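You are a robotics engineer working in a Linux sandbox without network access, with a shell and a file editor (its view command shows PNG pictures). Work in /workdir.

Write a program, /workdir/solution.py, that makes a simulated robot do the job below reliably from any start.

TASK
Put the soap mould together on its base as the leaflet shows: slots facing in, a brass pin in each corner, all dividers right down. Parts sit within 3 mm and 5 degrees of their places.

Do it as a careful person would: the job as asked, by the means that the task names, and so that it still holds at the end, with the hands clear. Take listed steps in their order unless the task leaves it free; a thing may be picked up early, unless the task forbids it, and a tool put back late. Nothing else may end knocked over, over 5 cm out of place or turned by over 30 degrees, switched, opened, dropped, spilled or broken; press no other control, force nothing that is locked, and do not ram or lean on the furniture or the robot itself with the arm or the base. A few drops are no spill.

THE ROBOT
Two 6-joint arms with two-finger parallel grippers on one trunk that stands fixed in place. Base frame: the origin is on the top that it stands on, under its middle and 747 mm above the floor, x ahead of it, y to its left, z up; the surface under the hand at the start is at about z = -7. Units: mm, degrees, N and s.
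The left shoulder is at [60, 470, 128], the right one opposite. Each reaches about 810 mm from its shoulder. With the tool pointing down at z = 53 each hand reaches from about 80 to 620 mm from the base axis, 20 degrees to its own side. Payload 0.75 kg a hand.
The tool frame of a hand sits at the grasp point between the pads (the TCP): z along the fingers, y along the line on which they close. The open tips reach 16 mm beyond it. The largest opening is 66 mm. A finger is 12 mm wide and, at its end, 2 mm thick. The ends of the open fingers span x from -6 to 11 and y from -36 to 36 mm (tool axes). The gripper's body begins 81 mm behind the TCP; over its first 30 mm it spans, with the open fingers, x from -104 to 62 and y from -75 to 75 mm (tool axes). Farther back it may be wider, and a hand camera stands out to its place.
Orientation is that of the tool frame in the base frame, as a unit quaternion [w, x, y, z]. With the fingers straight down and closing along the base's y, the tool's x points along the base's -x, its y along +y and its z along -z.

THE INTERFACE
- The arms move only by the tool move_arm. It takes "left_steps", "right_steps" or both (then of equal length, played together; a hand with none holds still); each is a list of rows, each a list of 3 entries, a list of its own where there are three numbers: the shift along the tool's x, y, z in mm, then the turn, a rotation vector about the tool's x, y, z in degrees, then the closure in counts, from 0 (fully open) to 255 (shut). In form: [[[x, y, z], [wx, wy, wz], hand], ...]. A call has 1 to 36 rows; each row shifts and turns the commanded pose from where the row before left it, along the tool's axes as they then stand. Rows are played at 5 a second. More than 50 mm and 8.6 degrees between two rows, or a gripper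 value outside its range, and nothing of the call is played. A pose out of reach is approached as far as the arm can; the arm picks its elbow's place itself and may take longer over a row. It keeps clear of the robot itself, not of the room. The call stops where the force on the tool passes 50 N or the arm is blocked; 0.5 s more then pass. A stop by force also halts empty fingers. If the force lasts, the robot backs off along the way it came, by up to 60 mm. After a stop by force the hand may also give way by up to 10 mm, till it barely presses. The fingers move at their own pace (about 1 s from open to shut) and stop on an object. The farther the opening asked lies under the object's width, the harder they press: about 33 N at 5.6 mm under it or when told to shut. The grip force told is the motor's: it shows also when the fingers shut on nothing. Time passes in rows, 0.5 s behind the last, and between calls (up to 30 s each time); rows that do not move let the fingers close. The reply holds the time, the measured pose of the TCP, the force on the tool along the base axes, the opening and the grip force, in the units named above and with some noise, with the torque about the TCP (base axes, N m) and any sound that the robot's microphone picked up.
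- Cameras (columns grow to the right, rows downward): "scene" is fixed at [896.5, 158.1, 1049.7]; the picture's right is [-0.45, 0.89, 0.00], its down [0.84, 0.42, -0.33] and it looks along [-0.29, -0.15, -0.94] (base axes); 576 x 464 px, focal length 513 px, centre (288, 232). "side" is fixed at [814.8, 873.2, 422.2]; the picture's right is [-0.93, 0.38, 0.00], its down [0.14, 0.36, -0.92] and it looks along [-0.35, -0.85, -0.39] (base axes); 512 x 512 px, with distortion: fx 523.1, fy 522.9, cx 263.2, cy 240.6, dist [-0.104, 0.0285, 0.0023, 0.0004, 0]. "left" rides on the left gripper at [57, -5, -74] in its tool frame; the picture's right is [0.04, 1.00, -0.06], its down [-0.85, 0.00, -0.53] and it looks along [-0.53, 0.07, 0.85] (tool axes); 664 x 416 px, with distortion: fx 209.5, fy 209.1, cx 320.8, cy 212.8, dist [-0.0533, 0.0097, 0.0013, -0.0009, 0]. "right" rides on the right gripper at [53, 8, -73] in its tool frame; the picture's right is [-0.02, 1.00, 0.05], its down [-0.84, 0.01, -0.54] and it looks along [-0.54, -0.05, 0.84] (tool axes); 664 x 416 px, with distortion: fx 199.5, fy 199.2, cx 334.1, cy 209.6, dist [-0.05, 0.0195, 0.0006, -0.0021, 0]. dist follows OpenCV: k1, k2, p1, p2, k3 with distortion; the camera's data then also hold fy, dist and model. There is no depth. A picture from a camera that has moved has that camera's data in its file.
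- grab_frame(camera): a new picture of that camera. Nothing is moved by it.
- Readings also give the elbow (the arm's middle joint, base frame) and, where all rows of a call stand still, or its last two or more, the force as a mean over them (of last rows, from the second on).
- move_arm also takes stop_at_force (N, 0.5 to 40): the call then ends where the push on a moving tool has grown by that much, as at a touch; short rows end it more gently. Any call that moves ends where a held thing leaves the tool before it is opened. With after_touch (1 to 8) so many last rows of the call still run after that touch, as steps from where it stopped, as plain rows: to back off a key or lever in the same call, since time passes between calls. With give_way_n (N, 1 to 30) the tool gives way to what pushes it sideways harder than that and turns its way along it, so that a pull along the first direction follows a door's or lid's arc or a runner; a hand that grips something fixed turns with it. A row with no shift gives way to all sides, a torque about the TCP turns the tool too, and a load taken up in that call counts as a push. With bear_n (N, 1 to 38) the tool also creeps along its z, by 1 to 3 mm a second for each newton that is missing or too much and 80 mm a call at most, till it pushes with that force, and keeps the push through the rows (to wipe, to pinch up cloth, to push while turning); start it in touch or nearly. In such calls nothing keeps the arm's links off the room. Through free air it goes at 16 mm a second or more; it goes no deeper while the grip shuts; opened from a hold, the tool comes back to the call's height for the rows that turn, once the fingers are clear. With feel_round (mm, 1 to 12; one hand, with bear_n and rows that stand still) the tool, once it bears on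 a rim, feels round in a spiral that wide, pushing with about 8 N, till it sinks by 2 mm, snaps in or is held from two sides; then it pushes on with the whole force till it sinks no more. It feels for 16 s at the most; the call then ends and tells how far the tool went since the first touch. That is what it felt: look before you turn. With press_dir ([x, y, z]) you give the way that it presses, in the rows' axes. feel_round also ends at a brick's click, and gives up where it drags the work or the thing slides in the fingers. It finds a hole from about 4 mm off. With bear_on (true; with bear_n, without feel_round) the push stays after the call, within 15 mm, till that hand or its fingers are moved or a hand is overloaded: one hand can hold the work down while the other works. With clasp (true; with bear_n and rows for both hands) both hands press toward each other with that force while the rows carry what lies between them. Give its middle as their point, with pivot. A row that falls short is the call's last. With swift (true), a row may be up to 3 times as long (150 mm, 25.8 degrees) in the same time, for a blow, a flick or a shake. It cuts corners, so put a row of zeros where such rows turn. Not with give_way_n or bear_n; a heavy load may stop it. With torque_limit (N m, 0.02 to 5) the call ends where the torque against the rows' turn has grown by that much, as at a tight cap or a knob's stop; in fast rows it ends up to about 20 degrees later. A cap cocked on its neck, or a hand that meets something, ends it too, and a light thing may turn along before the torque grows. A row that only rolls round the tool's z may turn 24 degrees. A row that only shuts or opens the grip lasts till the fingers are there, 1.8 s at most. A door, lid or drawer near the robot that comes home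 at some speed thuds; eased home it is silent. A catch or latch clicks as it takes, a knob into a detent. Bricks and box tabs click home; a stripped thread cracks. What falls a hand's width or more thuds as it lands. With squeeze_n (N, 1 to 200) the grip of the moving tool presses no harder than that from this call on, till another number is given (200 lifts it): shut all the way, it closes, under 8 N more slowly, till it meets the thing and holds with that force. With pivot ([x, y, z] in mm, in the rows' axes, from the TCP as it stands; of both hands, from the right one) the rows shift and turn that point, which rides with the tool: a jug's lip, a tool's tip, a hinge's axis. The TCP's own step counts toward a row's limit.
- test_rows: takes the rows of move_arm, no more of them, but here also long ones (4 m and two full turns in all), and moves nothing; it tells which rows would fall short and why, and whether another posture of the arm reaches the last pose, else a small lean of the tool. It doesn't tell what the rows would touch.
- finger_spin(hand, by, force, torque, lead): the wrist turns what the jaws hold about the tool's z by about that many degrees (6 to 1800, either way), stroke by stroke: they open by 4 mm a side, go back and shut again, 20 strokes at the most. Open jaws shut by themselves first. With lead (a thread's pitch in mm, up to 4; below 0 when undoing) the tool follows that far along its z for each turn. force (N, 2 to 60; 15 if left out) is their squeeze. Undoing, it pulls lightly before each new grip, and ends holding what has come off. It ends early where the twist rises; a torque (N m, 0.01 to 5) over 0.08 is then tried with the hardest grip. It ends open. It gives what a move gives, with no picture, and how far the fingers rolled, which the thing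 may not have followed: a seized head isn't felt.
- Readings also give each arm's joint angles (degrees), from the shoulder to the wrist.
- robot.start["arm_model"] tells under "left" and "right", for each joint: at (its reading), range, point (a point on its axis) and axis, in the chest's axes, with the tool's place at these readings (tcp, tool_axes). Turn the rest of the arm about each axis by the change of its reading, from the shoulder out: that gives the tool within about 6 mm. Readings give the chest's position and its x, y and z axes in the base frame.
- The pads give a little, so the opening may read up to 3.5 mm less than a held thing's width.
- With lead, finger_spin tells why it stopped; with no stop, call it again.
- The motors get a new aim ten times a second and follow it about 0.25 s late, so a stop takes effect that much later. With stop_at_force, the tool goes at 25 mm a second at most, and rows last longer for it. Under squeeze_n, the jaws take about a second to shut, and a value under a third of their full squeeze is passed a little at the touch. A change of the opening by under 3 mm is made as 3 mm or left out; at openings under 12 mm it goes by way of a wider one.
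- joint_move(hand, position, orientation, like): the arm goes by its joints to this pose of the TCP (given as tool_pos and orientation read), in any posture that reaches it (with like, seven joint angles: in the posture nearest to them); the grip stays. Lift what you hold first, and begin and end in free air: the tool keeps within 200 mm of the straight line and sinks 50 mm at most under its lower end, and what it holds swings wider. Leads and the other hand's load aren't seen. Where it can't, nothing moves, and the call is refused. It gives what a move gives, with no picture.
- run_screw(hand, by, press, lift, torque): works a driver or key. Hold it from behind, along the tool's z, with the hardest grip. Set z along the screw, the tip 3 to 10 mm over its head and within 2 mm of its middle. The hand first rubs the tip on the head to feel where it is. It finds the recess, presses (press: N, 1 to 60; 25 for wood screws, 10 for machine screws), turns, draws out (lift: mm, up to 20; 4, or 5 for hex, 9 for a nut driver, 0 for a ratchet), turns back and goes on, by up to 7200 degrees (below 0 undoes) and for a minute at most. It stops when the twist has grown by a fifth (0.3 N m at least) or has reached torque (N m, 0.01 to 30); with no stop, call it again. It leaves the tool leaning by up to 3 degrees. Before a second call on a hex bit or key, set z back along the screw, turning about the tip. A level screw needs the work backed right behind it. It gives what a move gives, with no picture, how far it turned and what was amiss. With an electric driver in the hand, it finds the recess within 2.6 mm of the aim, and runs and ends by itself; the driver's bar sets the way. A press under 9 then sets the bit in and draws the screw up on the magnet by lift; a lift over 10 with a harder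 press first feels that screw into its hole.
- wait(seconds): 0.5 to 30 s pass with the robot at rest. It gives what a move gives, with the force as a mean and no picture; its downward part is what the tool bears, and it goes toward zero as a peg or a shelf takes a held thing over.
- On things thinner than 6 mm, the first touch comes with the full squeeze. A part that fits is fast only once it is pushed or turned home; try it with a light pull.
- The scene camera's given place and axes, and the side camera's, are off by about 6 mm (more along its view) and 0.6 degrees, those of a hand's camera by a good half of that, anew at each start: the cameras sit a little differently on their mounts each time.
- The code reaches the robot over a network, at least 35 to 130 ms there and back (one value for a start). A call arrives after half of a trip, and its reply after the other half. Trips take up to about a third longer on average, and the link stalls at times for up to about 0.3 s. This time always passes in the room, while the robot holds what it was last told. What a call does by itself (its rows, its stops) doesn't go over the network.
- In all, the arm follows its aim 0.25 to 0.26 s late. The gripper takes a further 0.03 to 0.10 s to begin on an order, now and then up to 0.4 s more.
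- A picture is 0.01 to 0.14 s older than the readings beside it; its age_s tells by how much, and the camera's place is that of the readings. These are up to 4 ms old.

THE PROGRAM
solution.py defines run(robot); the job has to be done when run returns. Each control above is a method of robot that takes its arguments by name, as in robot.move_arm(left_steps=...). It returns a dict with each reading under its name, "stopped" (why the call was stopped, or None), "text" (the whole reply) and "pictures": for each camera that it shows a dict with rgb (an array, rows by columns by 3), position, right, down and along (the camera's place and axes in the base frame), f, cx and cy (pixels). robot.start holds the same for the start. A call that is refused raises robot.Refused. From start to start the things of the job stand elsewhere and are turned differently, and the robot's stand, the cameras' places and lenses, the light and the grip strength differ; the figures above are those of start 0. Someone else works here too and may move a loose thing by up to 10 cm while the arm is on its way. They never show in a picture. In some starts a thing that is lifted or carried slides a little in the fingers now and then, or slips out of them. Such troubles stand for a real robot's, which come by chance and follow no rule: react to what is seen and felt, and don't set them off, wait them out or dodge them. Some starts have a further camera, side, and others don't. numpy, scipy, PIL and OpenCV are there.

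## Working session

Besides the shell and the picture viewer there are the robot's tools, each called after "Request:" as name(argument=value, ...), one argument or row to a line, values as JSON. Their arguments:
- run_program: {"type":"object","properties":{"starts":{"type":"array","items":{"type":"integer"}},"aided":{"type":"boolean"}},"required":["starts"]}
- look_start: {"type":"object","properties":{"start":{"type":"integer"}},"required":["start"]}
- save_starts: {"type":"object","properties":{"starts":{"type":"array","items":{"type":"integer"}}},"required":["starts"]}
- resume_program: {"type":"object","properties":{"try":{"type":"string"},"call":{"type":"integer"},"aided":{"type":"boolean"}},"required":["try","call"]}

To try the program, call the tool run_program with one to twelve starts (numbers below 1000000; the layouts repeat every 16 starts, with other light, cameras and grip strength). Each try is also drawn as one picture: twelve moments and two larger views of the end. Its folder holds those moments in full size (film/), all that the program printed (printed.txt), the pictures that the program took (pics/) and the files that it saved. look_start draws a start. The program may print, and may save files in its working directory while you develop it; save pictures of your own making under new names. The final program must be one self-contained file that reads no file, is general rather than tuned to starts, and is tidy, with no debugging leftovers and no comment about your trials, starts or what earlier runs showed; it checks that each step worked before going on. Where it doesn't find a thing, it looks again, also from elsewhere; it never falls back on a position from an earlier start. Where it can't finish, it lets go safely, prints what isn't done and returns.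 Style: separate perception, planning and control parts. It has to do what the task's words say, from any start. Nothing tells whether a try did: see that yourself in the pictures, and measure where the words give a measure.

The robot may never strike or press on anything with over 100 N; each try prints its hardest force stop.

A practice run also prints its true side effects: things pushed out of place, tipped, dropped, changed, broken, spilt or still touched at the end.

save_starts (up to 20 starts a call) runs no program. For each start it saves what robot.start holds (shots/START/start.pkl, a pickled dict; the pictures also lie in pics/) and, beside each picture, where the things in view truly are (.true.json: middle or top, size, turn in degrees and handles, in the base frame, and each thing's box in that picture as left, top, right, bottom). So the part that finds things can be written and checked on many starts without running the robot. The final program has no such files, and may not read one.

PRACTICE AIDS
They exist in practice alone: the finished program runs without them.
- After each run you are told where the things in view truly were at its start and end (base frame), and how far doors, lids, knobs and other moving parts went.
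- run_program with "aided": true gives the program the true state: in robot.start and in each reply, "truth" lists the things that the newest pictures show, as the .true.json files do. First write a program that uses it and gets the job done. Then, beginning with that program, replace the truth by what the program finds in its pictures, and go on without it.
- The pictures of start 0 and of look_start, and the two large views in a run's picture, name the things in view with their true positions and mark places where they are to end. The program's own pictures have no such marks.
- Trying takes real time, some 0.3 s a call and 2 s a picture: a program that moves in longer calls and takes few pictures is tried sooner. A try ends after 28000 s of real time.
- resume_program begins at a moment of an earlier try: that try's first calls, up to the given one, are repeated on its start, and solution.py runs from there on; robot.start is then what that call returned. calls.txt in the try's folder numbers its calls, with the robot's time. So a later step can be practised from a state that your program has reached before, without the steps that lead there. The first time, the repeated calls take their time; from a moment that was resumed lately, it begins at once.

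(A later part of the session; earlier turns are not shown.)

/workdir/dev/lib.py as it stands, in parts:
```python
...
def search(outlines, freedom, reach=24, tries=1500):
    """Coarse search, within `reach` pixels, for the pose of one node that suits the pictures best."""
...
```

```bash
cd /workdir && awk '$1>=470 && $1<=580' runs/026_start32/log.txt | cut -c1-190 | head -90; echo; awk '$1>=85 && $1<=135' runs/026_start41/log.txt | cut -c1-190 | head -50
```

```text
 472   886   TAKE pin@[391.6 -3.8 212.9] g(pad[0.0 0.0 68.6] z[-0.9 0.0 -0.5] x[0.5 -0.0 -0.9] w19.5)
 473   888     width 17.70 inhand [-1.2 0.0 0.9 -0.0 -0.4 0.0]
 477   896   o089 ev 0.90 0.91 d [-0.7 -0.4 1.4 0.5 -0.4 -0.5] r 0
 477   896 DELIVER left
 477   896  INSERT left seat(pin -121,74)
 478   905   POST_WATCHER left seat(pin -121,74)
 479   910     dist [172, 237] q [-44.6 53.2 35.0 40.2 45.3 -47.8]
 481   910   o090 ev 0.74 0.90 d [3.1 -0.1 -0.7 -0.2 -3.0 0.3] r 3 1 rel [-0.8 -5.0 69.1 1.8 2.2 -0.0]
 481   910   ENTER [0.0 0.0] 1
 482   913    . aim [-0.1 -0.3 62.8] err [0.4 0.1 2.0 0.1 -0.0 0.0]
 483   914    . aim [-0.1 -0.3 62.8] err [-0.3 0.2 -4.1 -0.1 -0.1 0.0]
 484   915    . aim [-0.1 -0.3 62.8] err [0.7 -0.6 -9.8 -0.9 -0.1 -0.1]
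 485   916    . aim [-0.1 -0.3 62.8] err [-1.6 -0.3 3.2 0.2 0.3 0.2]
 487   916    o091 ev 0.64 0.90 d [-0.1 -0.1 0.0 0.0 -0.2 0.1] r 3 1 rel [-2.1 -0.8 66.7 0.4 0.5 -0.0]
 487   916    TROUBLE the left arm cannot go straight there
 488   919 TAKE_STOCK
 492   933  FOLLOW_STANDS 
 492   933    moved ev 0.46 0.97 0.69
 498   955  FIND_MISSING 
 498   955  o092 missing []
 498   955   known: bb(500,-15,16;0) wb(518,-341,1;0) pb(451,295,16;0) lw(558,-69,54;0) sw(588,80,54;0) sw(411,-109,54;0) lw(442,40,54;0) cd(488,298,39;0) ld(518,-341,29;0) cd(440,295,39;0) 
 498   955 DELIVER left
 498   955  HAND_OVER left right [450.0 -38.0 163.4]/0/90 g(pad[0.1 0.0 14.5] z[-0.3 0.0 1.0] x[-1.0 -0.0 -0.3] w6.0)
 503   973   o093 ev 0.84 0.89 d [-1.0 0.1 1.6 0.3 -1.2 0.3] r 3 3
 506   975   o094 ev 0.74 0.81 d [-0.8 -0.0 0.0 0.4 1.0 0.3] r 3 3
 508   979   TAKE pin@[449.4 0.3 164.7] g(pad[0.1 0.0 14.5] z[-0.3 0.0 1.0] x[-1.0 -0.0 -0.3] w6.0)
 509   980     width 5.10 inhand [0.5 -0.0 0.5 -0.0 -0.2 -0.0]
 513   989   o095 ev 0.21 0.31 d [-0.1 -0.1 0.0 0.3 -0.1 0.0] r 3
 513   989 DELIVER right
 513   989  HAND_OVER right left [450.0 -38.0 213.4]/0/90 g(pad[0.0 0.0 68.6] z[0.9 0.0 -0.5] x[-0.5 0.0 -0.9] w19.5)
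 518  1002   o096 ev 0.34 0.49 d [1.2 0.4 -3.6 1.0 5.6 0.2] r 1 1
 522  1006   o097 ev 0.40 0.51 d [-2.1 -0.9 -0.2 -3.7 -77.2 -3.5] r 1 1
 522  1006   TROUBLE the left arm cannot go straight there
 524  1011 . aim [184.9 -117.5 233.0] err [0.2 1.2 1.0 0.1 -0.1 -0.5]
 524  1011 TAKE_STOCK
 528  1026  FOLLOW_STANDS 
 528  1026    moved ev 0.47 0.96 0.69
 537  1057  FIND_MISSING 
 537  1057  o098 missing []
 537  1057   known: bb(500,-15,16;0) wb(518,-341,1;0) pb(451,295,16;0) lw(558,-69,54;0) sw(588,80,54;0) sw(411,-109,54;0) lw(442,40,54;0) cd(488,296,39;0) ld(518,-342,29;2) cd(440,293,39;0) 
 537  1057 DELIVER right
 537  1057  HAND_OVER right left [393.8 -21.5 132.3]/-80/35 g(pad[0.0 0.0 68.6] z[0.9 0.0 -0.5] x[-0.5 0.0 -0.9] w19.5)
 542  1076   o099 ev 0.40 0.57 d [2.5 -0.6 2.7 0.5 68.4 0.7] r 0 0
 542  1076   TROUBLE the left arm cannot go straight there
 544  1082 . aim [210.8 -145.5 165.2] err [0.6 -0.5 -0.1 0.4 -0.1 0.0]
 544  1082 TAKE_STOCK
 547  1095  FOLLOW_STANDS 
 547  1095    moved ev 0.46 0.97 0.71
 554  1117  FIND_MISSING 
 554  1117  o100 missing []
 554  1117   known: bb(500,-15,16;0) wb(518,-341,1;0) pb(451,295,16;0) lw(558,-69,54;0) sw(588,80,54;0) sw(411,-109,54;0) lw(442,40,54;0) cd(488,296,39;0) ld(518,-342,29;2) cd(440,293,40;0) 
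 554  1117 DELIVER right
 554  1117  HAND_OVER right left [425.6 -29.1 213.4]/-40/90 g(pad[0.0 0.0 68.6] z[0.9 0.0 -0.5] x[-0.5 0.0 -0.9] w19.5)
 559  1134   o101 ev 0.90 0.90 d [-0.4 -0.3 -0.5 1.9 4.2 0.3] r 1 1
 565  1140   o102 ev 0.65 0.78 d [-1.4 -0.1 -0.0 0.1 2.3 0.1] r 1 1
 567  1143   TAKE pin@[449.4 -1.2 211.9] g(pad[0.0 0.0 68.6] z[0.9 0.0 -0.5] x[-0.5 0.0 -0.9] w19.5)
 568  1145     width 18.10 inhand [-0.7 0.0 -0.7 0.0 0.0 0.0]
 572  1154   o103 ev 0.85 0.92 d [-0.9 -0.7 -1.2 -0.3 -0.6 0.2] r 1
 572  1154 DELIVER left
 572  1154  INSERT left seat(pin -121,74)
 573  1159   POST_WATCHER left seat(pin -121,74)
 574  1165     dist [166, 237] q [-44.3 54.0 34.7 39.7 43.5 -48.2]
 576  1165   o104 ev 0.80 0.92 d [0.1 0.1 1.6 0.3 0.3 -0.1] r 3 1 rel [3.1 -2.8 69.2 -0.6 -0.4 -0.0]
 576  1165   ENTER [0.0 0.0] 1
 577  1167    . aim [0.1 -0.3 62.8] err [-1.6 -0.5 -0.0 -0.2 -0.0 0.1]
 578  1168    . aim [0.1 -0.3 62.8] err [-0.1 0.7 1.4 0.1 -0.2 -0.0]
 579  1169    . aim [0.1 -0.3 62.8] err [-0.1 0.7 1.5 0.1 -0.2 -0.0]
 580  1170    . aim [0.1 -0.3 62.8] err [-0.1 0.7 1.5 0.1 -0.2 -0.0]

  86   216    o010 ev 0.88 0.62 d [0.2 -0.1 0.7 0.1 -1.2 -0.1] r 2 2 rel [-0.2 -0.6 0.6 0.2 -0.4 -0.3]
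  86   216    SCRAPE
  87   221    press -9.00 moved [0.0 -0.1 -0.0]
  89   221    o011 ev 0.89 0.62 d [0.1 -0.0 0.2 -0.0 -0.4 0.0] r 2 2 rel [-0.1 -0.6 0.7 0.3 -0.6 -0.5]
  89   221    SCRAPE
  90   225    press -16.00 moved [-0.4 -1.6 -5.8]
  92   225    o012 ev 0.85 0.62 d [-0.5 -0.0 5.6 0.0 0.6 -0.0] r 3 2 rel [0.3 -0.7 0.5 0.1 -0.5 -0.6]
  96   229   o013 ev 0.90 0.64 d [-0.1 -0.1 0.0 -0.2 0.2 0.3] r 3 2 rel [0.2 -0.8 0.6 -0.1 -0.3 -0.3]
  97   234 FETCH long wall
  97   234  PICK cost 0.3
  97   234   PICK right long wall@[428.8 -394.3 26.1] g(pad[0.0 0.0 29.7] z[0.5 0.0 -0.9] x[-0.9 0.0 -0.5] w15.3)
 100   241    o014 ev 0.61 0.85 d [-0.2 -1.0 -0.3 0.2 -0.1 0.4] r 3
 102   243    o015 ev 0.60 0.86 d [-0.2 -0.3 -0.0 0.1 -0.1 0.1] r 3
 104   246    TAKE long wall@[428.4 -395.5 25.8] g(pad[0.0 0.0 29.7] z[0.5 0.0 -0.9] x[-0.9 0.0 -0.5] w15.3)
 105   248      width 14.70 inhand [-1.4 0.0 -0.5 0.0 -0.3 0.0]
 107   250    o016 ev 0.28 0.34 d [-2.8 0.5 5.3 1.2 82.0 0.7] r 3
 107   250 DELIVER right
 107   250  HAND_OVER right left [450.0 0.0 192.6]/100/0 g(pad[43.1 0.0 29.7] z[-0.6 0.0 -0.8] x[-0.8 0.0 0.6] w15.3)
 111   264   o017 ev 0.67 0.75 d [4.4 -0.6 4.3 -1.3 -82.4 -0.6] r 1 1
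 111   264   TROUBLE the left arm cannot go straight there
 113   270 TAKE_STOCK
 116   282  FOLLOW_STANDS 
 116   282    moved ev 0.72 0.95 0.75
 122   293  FIND_MISSING 
 122   293  o018 missing []
 122   293   known: bb(424,22,15;0) wb(431,-300,1;0) pb(513,289,15;0) lw(270,-618,185;30) sw(437,-255,25;1) sw(442,-210,27;1) cd(412,336,36;0) cd(447,325,35;0) cd(504,292,35;0) ld(433,-306,2
 122   293 DELIVER right
 122   293  INSERT right seat(long wall 0,74)
 124   306   POST_WATCHER right seat(long wall 0,74)
 125   312     dist [137, 202] q [42.9 43.8 54.4 17.2 57.0 -36.3]
 127   312   o019 ev 0.58 0.80 d [1.2 -0.1 -0.7 -0.2 0.0 0.2] r 1 1 rel [-0.5 0.1 21.0 0.3 -0.0 0.3]
 127   312   ENTER [0.0 0.0] 1
 128   314    . aim [-0.0 -1.6 11.0] err [-1.3 -1.3 -0.2 -0.3 0.2 0.0]
 129   315    . aim [-0.0 -1.6 11.0] err [0.9 -0.5 -0.1 0.1 -0.2 -0.1]
 130   316    . aim [-0.0 -1.6 11.0] err [-1.2 -0.4 -3.4 -0.0 0.3 -0.1]
 131   318    . aim [-0.0 -1.6 11.0] err [0.1 -0.3 0.2 0.0 0.1 -0.2]
 133   318    o020 ev 0.49 0.79 d [-0.1 0.1 -0.4 0.3 0.0 -0.2] r 1 1 rel [0.3 -1.5 11.2 -0.5 0.2 -0.2]
 134   320    . aim [-0.0 -1.6 3.0] err [0.2 0.4 0.8 0.1 -0.2 -0.3]
 135   321    . aim [-0.1 -0.7 -2.0] err [0.6 0.4 1.6 0.1 -0.2 -0.1]
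```

```bash
cd /workdir && cat src/c_vision.py
```

```text
# ======================================================================================================
# Perception: fitting the models' edges to pictures
# ======================================================================================================

# Typical colour of each material: on a face that looks up, and on a side.
PALETTE = np.array([[(226, 186, 135), (140, 105, 68)], [(238, 236, 236), (165, 162, 160)],
                    [(78, 104, 136), (44, 58, 76)], [(120, 72, 64), (70, 38, 32)],
                    [(215, 165, 68), (140, 105, 38)], [(42, 32, 26), (42, 32, 26)],
                    [(42, 40, 40), (42, 40, 40)], [(175, 165, 152), (165, 155, 142)],
                    [(185, 155, 110), (185, 155, 110)]], np.float32)


def tone(rgb):
    """Log brightness and two log colour ratios: steps in them do not depend on exposure or cast."""
    log = np.log(np.asarray(rgb, np.float32) + 14)
    return log @ np.array([[1 / 3, 1.8, 0], [1 / 3, -1.8, -1.5], [1 / 3, 0, 1.5]], np.float32)


def likeness(step, expected):
    """How well a tone step across an edge agrees with the expected one, from 0 to 1."""
    size = np.sqrt((expected ** 2).sum(-1)) + 1e-3
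    along = (step * expected).sum(-1) / size
    across = np.maximum((step ** 2).sum(-1) - along ** 2, 0)
    strength = np.clip(along / (0.08 + 0.5 * size), 0, 1)
    return strength ** 2 * np.exp(-across / (2 * (0.06 + 0.42 * np.abs(along)) ** 2))


def lookup(image, pixels):
    if not len(pixels):
        return np.zeros(pixels.shape[:-1] + image.shape[2:], image.dtype)
    flat = np.ascontiguousarray(pixels, np.float32).reshape(len(pixels), -1, 2)
    sample = partial(cv2.remap, image, map2=None, interpolation=cv2.INTER_LINEAR, borderMode=cv2.BORDER_REPLICATE)
    return in_batches(sample, flat, 30000).reshape(pixels.shape[:-1] + image.shape[2:])


class Node:
    """Something with a pose, which may ride on another node and may have a shape."""

    def __init__(self, kind, pose, shape=None, parent=None):
        self.kind, self.shape, self.parent = kind, shape, parent
        self.pose = pose

    @property
    def pose(self):
        return self.local if self.parent is None else self.parent.pose @ self.local

    @pose.setter
    def pose(self, pose):
        self.local = pose if self.parent is None else inverse(self.parent.pose) @ pose

    @property
    def centre(self):
        return self.pose[:3, 3] if self.shape is None else apply(self.pose, self.shape.centre)

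    def ride_on(self, parent):
        pose = self.pose
        self.parent = parent
        self.pose = pose

    def follows(self, other):
        return self is other or (self.parent is not None and self.parent.follows(other))


class Freedom:
    """How far a node may be from where it is believed to be: six spreads, in a frame of choice."""

    def __init__(self, node, spread, axes=None):
        self.node, self.spread = node, np.array(spread, float)
        axes = frame(node.pose[:3, :3], node.centre) if axes is None else axes
        self.offset = inverse(node.pose) @ axes
        self.restart(node.local)

    def restart(self, local):
        self.start = local
        self.set(np.zeros(6))

    def set(self, twist):
        self.twist = twist
        self.node.local = self.start @ self.offset @ from_twist(twist) @ inverse(self.offset)

    def motion(self, points):
        """How the points move with each of the six freedoms."""
        axes = self.node.pose @ self.offset
        directions = axes[:3, :3].T
        swing = np.cross(directions[None], (points - axes[:3, 3])[:, None]) * np.pi / 180
        return np.concatenate([np.broadcast_to(directions, swing.shape), swing], 1)


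def camera_pose(picture):
    axes = np.array([picture['right'], picture['down'], picture['along']], float).T
    return frame(Rotation.from_matrix(axes).as_matrix(), picture['position'])


class View:
    """A picture, its lens and the node of its camera."""

    def __init__(self, picture, camera):
        self.camera, self.arm = camera, None
        self.rgb = cv2.GaussianBlur(np.asarray(picture['rgb'], np.float32), (0, 0), 0.6)
        self.tone = tone(self.rgb)
        self.size = np.array(self.rgb.shape[1::-1])
        self.focal = np.array([picture['f'], picture.get('fy', picture['f'])])
        self.middle = np.array([picture['cx'], picture['cy']]) - 0.5
        self.lens = np.array(picture.get('dist', np.zeros(5)), float)
        self.blind = np.zeros(self.rgb.shape[:2], np.uint8)

    def distort(self, flat):
        k1, k2, p1, p2, k3 = self.lens
        x, y = flat[..., 0], flat[..., 1]
        r = np.minimum(x * x + y * y, 5.0)
        gain = 1 + r * (k1 + r * (k2 + r * k3))
        return np.stack([x * gain + 2 * p1 * x * y + p2 * (r + 2 * x * x),
                         y * gain + 2 * p2 * x * y + p1 * (r + 2 * y * y)], -1) * self.focal + self.middle

    def project(self, points):
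        local = apply(inverse(self.camera.pose), points)
        flat = np.clip(local[..., :2] / np.maximum(local[..., 2:], 1e-3), -5, 5)
        return self.distort(flat)

    def rays(self, pixels):
        flat = (pixels - self.middle) / self.focal
        for _ in range(8):
            flat = flat + (pixels - self.distort(flat)) / self.focal * 0.8
        return unit(np.c_[flat, np.ones(len(flat))] @ self.camera.pose[:3, :3].T)

    def on_level(self, pixels, height):
        rays = self.rays(np.asarray(pixels, float))
        return self.eye + rays * (height - self.eye[2]) / np.minimum(rays[:, 2:], -1e-3)

    def sees(self, pixels):
        inside = ((pixels > 3) & (pixels < self.size - 4)).all(-1)
        index = np.clip(pixels, 0, self.size - 1).astype(int)
        return inside & (self.blind[index[..., 1], index[..., 0]] == 0)

    @property
    def eye(self):
        return self.camera.pose[:3, 3]

    @cached_property
    def segments(self):
        """The ends of the straight edges in brightness and in blueness."""
        planes = self.rgb.mean(2), np.clip(150 + 90 * self.tone[..., 2], 0, 255)
        found = [cv2.createLineSegmentDetector().detect(plane.astype(np.uint8))[0] for plane in planes]
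        ends = np.vstack([np.zeros((0, 2, 2))] + [f.reshape(-1, 2, 2) for f in found if f is not None])
        return ends[self.sees(ends.mean(1)) & (length(ends[:, 1] - ends[:, 0]) > 12)].reshape(-1, 2)


class HandView(View):
    """A picture from a hand's camera, with the state of the arm that took it."""

    def __init__(self, picture, arm):
        super().__init__(picture, Node('camera', np.eye(4), parent=arm.root))
        self.arm, self.reading, self.width = arm, arm.reading, arm.width
        self.place()

    def place(self):
        """Puts the camera where the arm's calibration has it, and masks the fingers."""
        tool = self.arm.root.pose @ self.arm.linkage.tool(self.reading + self.arm.offsets)
        self.camera.pose = tool @ self.arm.mount
        self.blind[:] = 0
        for solid in whole_fingers(self.width):
            pixels = self.project(apply(tool, solid.corners))
            cv2.fillConvexPoly(self.blind, cv2.convexHull(pixels.round().astype(np.int32)), 1)
        self.blind = cv2.dilate(self.blind, np.ones((7, 7), np.uint8))


def cast(bodies, eye, rays):
    """Depth, body index, material and face normal of what each ray meets first."""
    depth, index = np.full(len(rays), np.inf), np.full(len(rays), -1)
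    material, normal = np.full(len(rays), TABLE), np.tile(UP, (len(rays), 1))
    for k, body in enumerate(bodies):
        pose = body.pose
        origin = apply(inverse(pose), eye)
        hit, t, stuff, face = body.shape.seen_from(origin).cast(origin, rays @ pose[:3, :3])
        nearer = t < depth[hit]
        hit = hit[nearer]
        depth[hit], index[hit], material[hit] = t[nearer], k, stuff[nearer]
        normal[hit] = face[nearer] @ pose[:3, :3].T
    return depth, index, material, normal


def palette_in(view, bodies):
    """The materials' tones at this picture's exposure, with the table's taken from the picture."""
    grid = np.mgrid[8:view.size[0]:16, 8:view.size[1]:16].reshape(2, -1).T.astype(float)
    grid = grid[view.sees(grid)]
    _, _, material, normal = cast(bodies, view.eye, view.rays(grid))
    seen = lookup(view.rgb, grid)
    known = np.isin(material, (BLUE, RED, WOOD)) & (normal[:, 2] > 0.6)
    gain = np.median(seen[known].sum(1) / PALETTE[material[known], 0].sum(1)) if known.sum() > 10 else 1.0
    colours = np.minimum(PALETTE * np.clip(gain, 0.6, 1.8), 255)
    stands = np.reshape([body.centre for body in bodies if body.kind in THICKNESS], (-1, 1, 3))
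    table = (material == TABLE) & (length(view.on_level(grid, 0) - stands) < 215).any(0)
    if table.sum() > 10:
        colours[TABLE] = 0.95 * np.median(seen[table], 0)
    return tone(colours)


class Outline:
    """Points on the bodies' visible edges in one view, with the tone step expected across each."""

    def __init__(self, view, bodies, wanted=None, spacing=4.0):
        self.view, self.bodies = view, bodies
        found = [self._sample(view, body, k, spacing) for k, body in enumerate(bodies)
                 if wanted is None or body in wanted]
        points, tangents, owner = (np.concatenate(a) for a in zip(*found))
        sight = points - view.eye
        distance = np.linalg.norm(sight, axis=1)
        side = unit(np.cross(sight, tangents)) * distance[:, None] / view.focal[0]
        rays = unit(np.concatenate([sight + k * side for k in (-1.2, 1.2, -0.1, 0.1)]))
        depth, index, material, normal = (a.reshape((4, len(points)) + a.shape[1:])
                                          for a in cast(bodies, view.eye, rays))
        tones = palette_in(view, bodies)
        lit = np.clip(normal[..., 2:], 0, 1)
        shade = tones[material, 0] * lit + tones[material, 1] * (1 - lit)
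        self.shiny = (material[:2] == BRASS).any(0)
        step = (shade[1] - shade[0]) * self.channels
        size = np.linalg.norm(step, axis=1)
        keep = (depth[2:].min(0) > distance - 2.5) & (index[2:] == owner).any(0) & (size > 0.12)
        keep &= ((shade[3] - shade[2]) * step).sum(1) > 0.5 * size ** 2
        self.points, self.side, self.owner, self.step = points, side, owner, step.astype(np.float32)
        self.poses = [body.pose for body in bodies]
        self.restrict(keep)

    @staticmethod
    def _sample(view, body, index, spacing):
        pose = body.pose
        eye = apply(inverse(pose), view.eye)
        points, tangents, first, second = body.shape.seen_from(eye).edge_points
        sight = eye - points
        a, b = (sight * first).sum(1) > 0, (sight * second).sum(1) > 0
        shown = (a ^ b) | (a & ((first * second).sum(1) < 0.85))
        points, tangents = apply(pose, points[shown]), tangents[shown] @ pose[:3, :3].T
        pixels = view.project(points)
        run = length(view.project(points + tangents) - pixels) * view.sees(pixels)
        chosen = np.diff(np.floor(np.cumsum(run) / spacing), prepend=0) > 0
        return points[chosen], tangents[chosen], np.full(chosen.sum(), index)

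    def __len__(self):
        return len(self.points)

    @property
    def channels(self):
        """The tones that count at each point. Brass may be of any brightness, but is always yellow."""
        return np.where(self.shiny[:, None], np.float32([0, 0, 1]), np.float32(1))

    def restrict(self, keep):
        self.points, self.side, self.owner, self.step, self.shiny = (
            a[keep] for a in (self.points, self.side, self.owner, self.step, self.shiny))

    def of(self, body):
        return self.owner == self.bodies.index(body)

    def update(self):
        """Follows the bodies' present poses; gives the points' pixels and the edges' normals there."""
        for k, body in enumerate(self.bodies):
            mine, pose = self.owner == k, body.pose
            self.points[mine] = apply(pose @ inverse(self.poses[k]), self.points[mine])
            self.poses[k] = pose
        pixels = self.view.project(self.points)
        along = np.cross(self.side, unit(self.points - self.view.eye))
        tangent = unit(self.view.project(self.points + along) - pixels)
        return pixels, np.c_[-tangent[:, 1], tangent[:, 0]]

    def flow(self, freedom):
        """Pixels that each point moves for a unit of each of the six freedoms."""
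        moved = np.array([body.follows(freedom.node) for body in self.bodies], float)[self.owner]
        moved -= self.view.camera.follows(freedom.node)
        flow, mine = np.zeros((len(self), 6, 2)), moved != 0
        points = self.points[mine][:, None]
        nudged = points + 0.01 * freedom.motion(self.points[mine]) * moved[mine, None, None]
        flow[mine] = 100 * (self.view.project(nudged) - self.view.project(points))
        return flow

    def candidates(self, reach):
        """For each point, offsets along its normal where the picture has an edge, and their merit."""
        pixels, normals = self.update()
        offsets = np.arange(-reach - 2, reach + 2.1, 0.5)
        line = pixels[:, None] + offsets[:, None] * normals[:, None]
        tangent = (normals[:, ::-1] * [1, -1])[:, None]
        profile = sum(lookup(self.view.rgb, line + k * tangent) for k in (-1, 0, 1)) / 3
        tones = tone(profile) * self.channels[:, None]
        profile[self.shiny] = 100 * tones[self.shiny]
        merit = likeness(tones[:, 7:-1] - tones[:, 1:-7], self.step[:, None])
        slope = np.linalg.norm(profile[:, 2:] - profile[:, :-2], axis=2)
        before, here, after = slope[:, 2:-4], slope[:, 3:-3], slope[:, 4:-2]
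        peak = (here >= before) & (here > after) & (here > 3)
        fine = 0.25 * (before - after) / np.minimum(before - 2 * here + after, -1e-6)
        return offsets[4:-4] + np.where(peak, fine, 0), merit * peak, normals

    def support(self):
        """For each point, how well the picture shows an edge right there."""
        if not len(self):
            return np.zeros(0)
        offsets, merit, _ = self.candidates(2)
        return (np.minimum(merit * 2.5, 1) * np.exp(-(offsets / 1.5) ** 4)).max(1)


def search(outlines, freedom, reach=24, tries=1500):
    """Coarse search, within `reach` pixels, for the pose of one node that suits the pictures best."""
    rng = np.random.default_rng(0)
    cell, half = max(1.0, reach / 16), min(16, int(reach))
    size = 2 * half + 1
    grid = np.mgrid[-half:half + 1, -half:half + 1].reshape(2, -1).T[:, ::-1] * cell
    patches, flows = [], []
    for outline in outlines:
        pixels, normals = outline.update()
        flow = outline.flow(freedom)
        mine = rng.permutation(np.flatnonzero(flow.any((1, 2))))[:360 // len(outlines)]
        if len(mine):
            spots, probe = pixels[mine, None] + grid, normals[mine, None] * (0.5 + cell * 0.7)
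            step = lookup(outline.view.tone, spots + probe) - lookup(outline.view.tone, spots - probe)
            step *= outline.channels[mine, None]
            patches.append(likeness(step, outline.step[mine, None]).reshape(-1, size, size))
            flows.append(flow[mine] / cell)
    if not patches:
        return
    patches, flow = np.concatenate(patches), np.concatenate(flows).astype(np.float32)
    patches[:, [0, -1]] = patches[:, :, [0, -1]] = 0
    first = np.arange(len(flow)) * size * size
    trials = rng.normal(size=(tries, 6)) * freedom.spread
    for blur, shrink in ((2.5, 0.35), (1.6, 0.18), (1.0, 0.1), (0.6, 0.05), (0.5, 0.0)):
        trials[0] = freedom.twist
        smooth = cv2.GaussianBlur(patches.reshape(-1, size), (0, 0), blur).ravel() * (0.6 + blur * 0.7)
        moves = np.tensordot((trials - freedom.twist).astype(np.float32), flow, (1, 1))
        cells = np.clip(moves + half + 0.5, 0, size - 1).astype(np.int32)
        score = smooth[first + cells[..., 1] * size + cells[..., 0]].mean(1)
        score -= 0.003 * ((trials / freedom.spread) ** 2).sum(1)
        best = trials[np.argsort(-score)[:20]]
        jitter = rng.normal(size=(400, 6)) * np.where(rng.random((400, 6)) < 0.1, 1.0, shrink)
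        trials = np.vstack([best[:1], best, np.repeat(best, 20, 0) + jitter * freedom.spread])
    freedom.set(best[0])


def refine(outlines, freedoms, widths=(2.5, 1.8, 1.2, 0.9, 0.7)):
    """Robust least squares on the edges; gives the covariance that remains."""
    spread = np.concatenate([f.spread for f in freedoms])
    information = np.diag(spread ** -2)
    for width in widths:
        twist = np.concatenate([f.twist for f in freedoms])
        rows = []
        for outline in filter(len, outlines):
            offsets, merit, normals = outline.candidates(np.ceil(2.5 * width))
            slopes = np.hstack([np.einsum('nkc,nc->nk', outline.flow(f), normals) for f in freedoms])
            contrast = np.clip(np.linalg.norm(outline.step, axis=1) / 0.8, 0.2, 1)
            rows.append((offsets, merit, slopes, contrast))
        if not rows:
            break
        offsets, merit, slopes, contrast = (np.concatenate(a) for a in zip(*rows))
        change = np.zeros(len(spread))
        for _ in range(4):
            vote = merit * np.exp(-0.5 * ((offsets - (slopes @ change)[:, None]) / width) ** 2)
            pick = np.arange(len(vote)), vote.argmax(1)
            weight = contrast * vote[pick] / (vote[pick] + 0.15) / (1 + width ** 2)
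            information = (slopes.T * weight) @ slopes + np.diag(spread ** -2)
            change = np.linalg.solve(information, slopes.T @ (weight * offsets[pick]) - twist / spread ** 2)
        for freedom, value in zip(freedoms, (twist + change).reshape(-1, 6)):
            freedom.set(value)
    return np.linalg.inv(information)
```

```bash
cd /workdir && sed -n 120,210p src/a_geometry.py; python - <<'E'
import re,glob
for f in sorted(glob.glob('runs/02[3-6]_start*/log.txt')):
    last=''
    for l in open(f):
        m=re.search(r' o(\d\d\d) ev (\S+) (\S+) d \[(.*?)\] r ([\d ]+)',l)
        if m:
            d=[float(x) for x in m[4].split()]
            if abs(d[4])>9: print(f[5:16],m[1],m[2],m[3],d,len(m[5].split()),last[:50])
        elif '. aim' not in l and 'width' not in l and 'dist' not in l: last=l[10:].strip()
E
```

```text
        self.corners = np.vstack([lower, upper])
        faces = [[i, (i + 1) % n, (i + 1) % n + n, i + n] for i in range(n)]
        faces += [list(range(n)), list(range(n, 2 * n))]
        middle = self.corners.mean(0)
        planes = []
        for face in faces:
            p = self.corners[face] - self.corners[face].mean(0)
            normal = unit(np.cross(p, np.roll(p, -1, 0)).sum(0))
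            normal *= np.sign(normal @ (self.corners[face[0]] - middle))
            planes.append(np.r_[normal, normal @ self.corners[face[0]]])
        self.planes = np.array(planes)
        links = [link for i in range(n) for link in (
            (i, (i + 1) % n, i, n), (i + n, (i + 1) % n + n, i, n + 1), (i, i + n, i, (i - 1) % n))]
        self.edges = np.array([[self.corners[a], self.corners[b], self.planes[f, :3], self.planes[g, :3]]
                               for a, b, f, g in links])


def prism(outline, axis, low, high, material):
    """An outline drawn out along an axis; its coordinates are the two other axes, in order."""
    k = 'xyz'.index(axis)
    outline = np.asarray(outline, float)
    return Solid(np.insert(outline, k, low, 1), np.insert(outline, k, high, 1), material)


def box(x, y, z, material):
    return prism([(x[0], y[0]), (x[1], y[0]), (x[1], y[1]), (x[0], y[1])], 'z', z[0], z[1], material)


def cone(x, y, z, radii, material, sides=16):
    a = np.arange(sides) * 2 * np.pi / sides
    rings = [np.c_[x + r * np.cos(a), y + r * np.sin(a), np.full(sides, h)] for r, h in zip(radii, z)]
    return Solid(rings[0], rings[1], material)


class Shape:
    """A union of convex solids."""

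    def __init__(self, solids, scale=1.0):
        self.solids = [s.corners * scale for s in solids]
        self.planes = np.vstack([s.planes for s in solids]) * [1, 1, 1, scale]
        counts = [len(s.planes) for s in solids]
        self.first = np.cumsum([0] + counts[:-1])
        self.owner = np.repeat(np.arange(len(solids)), counts)
        self.materials = np.array([s.material for s in solids])
        self.edges = np.vstack([s.edges for s in solids]) * np.array([scale, scale, 1, 1])[:, None]
        self.corners = np.vstack(self.solids)
        self.low, self.high = self.corners.min(0), self.corners.max(0)
        self.centre = (self.low + self.high) / 2

    def seen_from(self, eye):
        return self

    @cached_property
    def edge_points(self):
        """Points on the real edges (no seams), with their tangents and the normals on both sides."""
        start, end, first, second = self.edges.transpose(1, 0, 2)
        counts = np.ceil(np.linalg.norm(end - start, axis=1) / 1.5).astype(int)
        edge = np.repeat(np.arange(len(counts)), counts)
        tangents = (end - start)[edge] / counts[edge, None]
        points = start[edge] + tangents * (np.concatenate([np.arange(n) for n in counts]) + 0.5)[:, None]
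        first, second = first[edge], second[edge]
        cosine = (first * second).sum(1, keepdims=True)
        beside = [points + 0.02 * a - 0.04 * unit(b - cosine * a) for a, b in ((first, second), (second, first))]
        a, b, beyond = (self.distance(p) < 0 for p in beside + [points + 0.02 * (first + second)])
        real = ~(a | b) | ((a ^ b) & beyond)
        return points[real], tangents[real], first[real], second[real]

    def cast(self, origin, rays):
        """Which rays hit the shape, and their depth, material and face normal there."""
        with np.errstate(divide='ignore', invalid='ignore'):
            a, b = (self.low - origin) / rays, (self.high - origin) / rays
            leave = np.maximum(a, b).min(1)
            near = np.flatnonzero((np.minimum(a, b).max(1) <= leave) & (leave > 0))
            if not len(near):
                return near, np.zeros(0), near, np.zeros((0, 3))
            slope = self.planes[:, :3] @ rays[near].T
            t = (self.planes[:, 3] - self.planes[:, :3] @ origin)[:, None] / slope
        entering = np.where(slope < 0, t, -np.inf)
        enter = np.maximum.reduceat(entering, self.first)
        leave = np.minimum.reduceat(np.where(slope >= 0, t, np.inf), self.first)
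        enter[~((enter < leave) & (enter > 0))] = np.inf
        solid, depth = enter.argmin(0), enter.min(0)
        face = np.where(self.owner[:, None] == solid, entering, -np.inf).argmax(0)
        hit = np.isfinite(depth)
        return near[hit], depth[hit], self.materials[solid[hit]], self.planes[face[hit], :3]

    def distance(self, points):
        """A lower bound on each point's distance from the shape; negative inside."""
        gaps = self.planes[:, :3] @ points.T - self.planes[:, 3:]
        return np.maximum.reduceat(gaps, self.first).min(0)

023_start16 086 0.65 0.60 [-4.3, 1.6, 1.7, -2.7, -12.2, 0.0] 2 press -4.00 moved [-0.4 -0.1 -0.1]
023_start18 065 0.69 0.94 [2.1, -0.0, -1.9, -0.3, -18.8, 0.2] 1 PUT_DOWN left [220.0 290.0 -1.8]/-150/0
023_start18 144 0.30 0.45 [0.4, -0.1, -0.9, 1.1, 10.2, 0.1] 2 HAND_OVER left right [390.0 0.0 137.0]/-100/0 g(pa
023_start20 113 0.45 0.52 [-2.8, -0.4, 1.3, 3.0, -58.4, 2.5] 1 TAKE cross divider@[532.1 251.4 34.4] g(pad[0.0 0.
023_start20 114 0.53 0.68 [-0.9, 0.5, -6.2, -1.8, 58.4, -2.2] 2 HAND_OVER left right [382.7 -20.2 139.1]/-20/45 g(
023_start26 105 0.44 0.58 [-6.1, -0.1, 2.9, 1.3, 12.2, -0.3] 2 HAND_OVER left right [390.0 0.0 138.7]/-100/0 g(pa
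024_start17 092 0.74 0.85 [-0.8, -0.5, 10.5, 0.2, 23.0, 0.4] 1 TAKE cross divider@[377.3 298.8 39.6] g(pad[-36.4 
024_start17 123 0.25 0.39 [-2.6, 0.2, 4.5, -0.0, 11.2, 0.5] 2 HAND_OVER left right [390.0 0.0 140.4]/80/0 g(pad[
024_start17 126 0.49 0.59 [2.0, -0.5, -10.4, -0.2, -16.3, 0.6] 2 POST_WATCHER right seat(cross divider 68,0)
024_start17 133 0.22 0.32 [-0.2, -0.3, -1.3, -0.5, -59.7, -0.1] 1 TAKE cross divider@[388.3 -0.2 165.0] g(pad[-36.4 
024_start17 134 0.77 0.89 [-0.6, 0.2, 0.8, 0.6, 58.6, 0.6] 2 HAND_OVER right left [390.0 19.8 148.6]/0/45 g(pad
025_start44 028 0.11 0.18 [9.5, -0.6, -4.2, 2.7, 84.0, -2.1] 1 TAKE short wall@[392.0 -3.1 161.6] g(pad[13.6 0.0 
025_start44 029 0.32 0.42 [-0.1, -0.5, -5.0, -2.9, -82.4, 1.1] 2 HAND_OVER left right [404.7 8.5 195.6]/120/45 g(pa
025_start44 093 0.46 0.64 [1.2, -0.4, 4.4, 0.2, 17.0, 1.1] 2 HAND_OVER right left [390.0 0.0 141.4]/-80/0 g(pad
025_start44 094 0.49 0.71 [1.8, 0.5, -7.7, 0.7, -18.9, -1.1] 2 HAND_OVER right left [390.0 0.0 141.4]/-80/0 g(pad
026_start32 097 0.40 0.51 [-2.1, -0.9, -0.2, -3.7, -77.2, -3.5] 2 HAND_OVER right left [450.0 -38.0 213.4]/0/90 g(pa
026_start32 099 0.40 0.57 [2.5, -0.6, 2.7, 0.5, 68.4, 0.7] 2 HAND_OVER right left [393.8 -21.5 132.3]/-80/35 g(
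026_start32 111 0.00 0.44 [-0.7, -0.1, -1.0, 0.7, 20.1, 0.1] 1 TAKE long divider@[520.1 -340.8 29.3] g(pad[0.0 0.
026_start32 114 0.18 0.75 [0.4, -0.2, 2.4, -2.1, -13.1, -1.1] 1 PUT_DOWN right [220.0 -390.0 -6.6]/-60/0
026_start37 135 0.38 0.61 [-5.9, -0.3, -4.7, 0.7, -18.0, 1.4] 1 TAKE cross divider@[438.1 331.7 38.4] g(pad[37.0 0
026_start37 136 0.46 0.73 [6.8, 0.5, 2.4, -1.7, 18.8, -1.2] 2 POST_WATCHER left seat(cross divider -68,0)
026_start41 016 0.28 0.34 [-2.8, 0.5, 5.3, 1.2, 82.0, 0.7] 1 TAKE long wall@[428.4 -395.5 25.8] g(pad[0.0 0.0 2
026_start41 017 0.67 0.75 [4.4, -0.6, 4.3, -1.3, -82.4, -0.6] 2 HAND_OVER right left [450.0 0.0 192.6]/100/0 g(pad
026_start42 184 0.18 0.27 [2.2, -0.2, -7.2, -2.6, 39.9, -0.1] 1 TAKE long wall@[391.0 -7.0 165.6] g(pad[42.6 0.0 2
```

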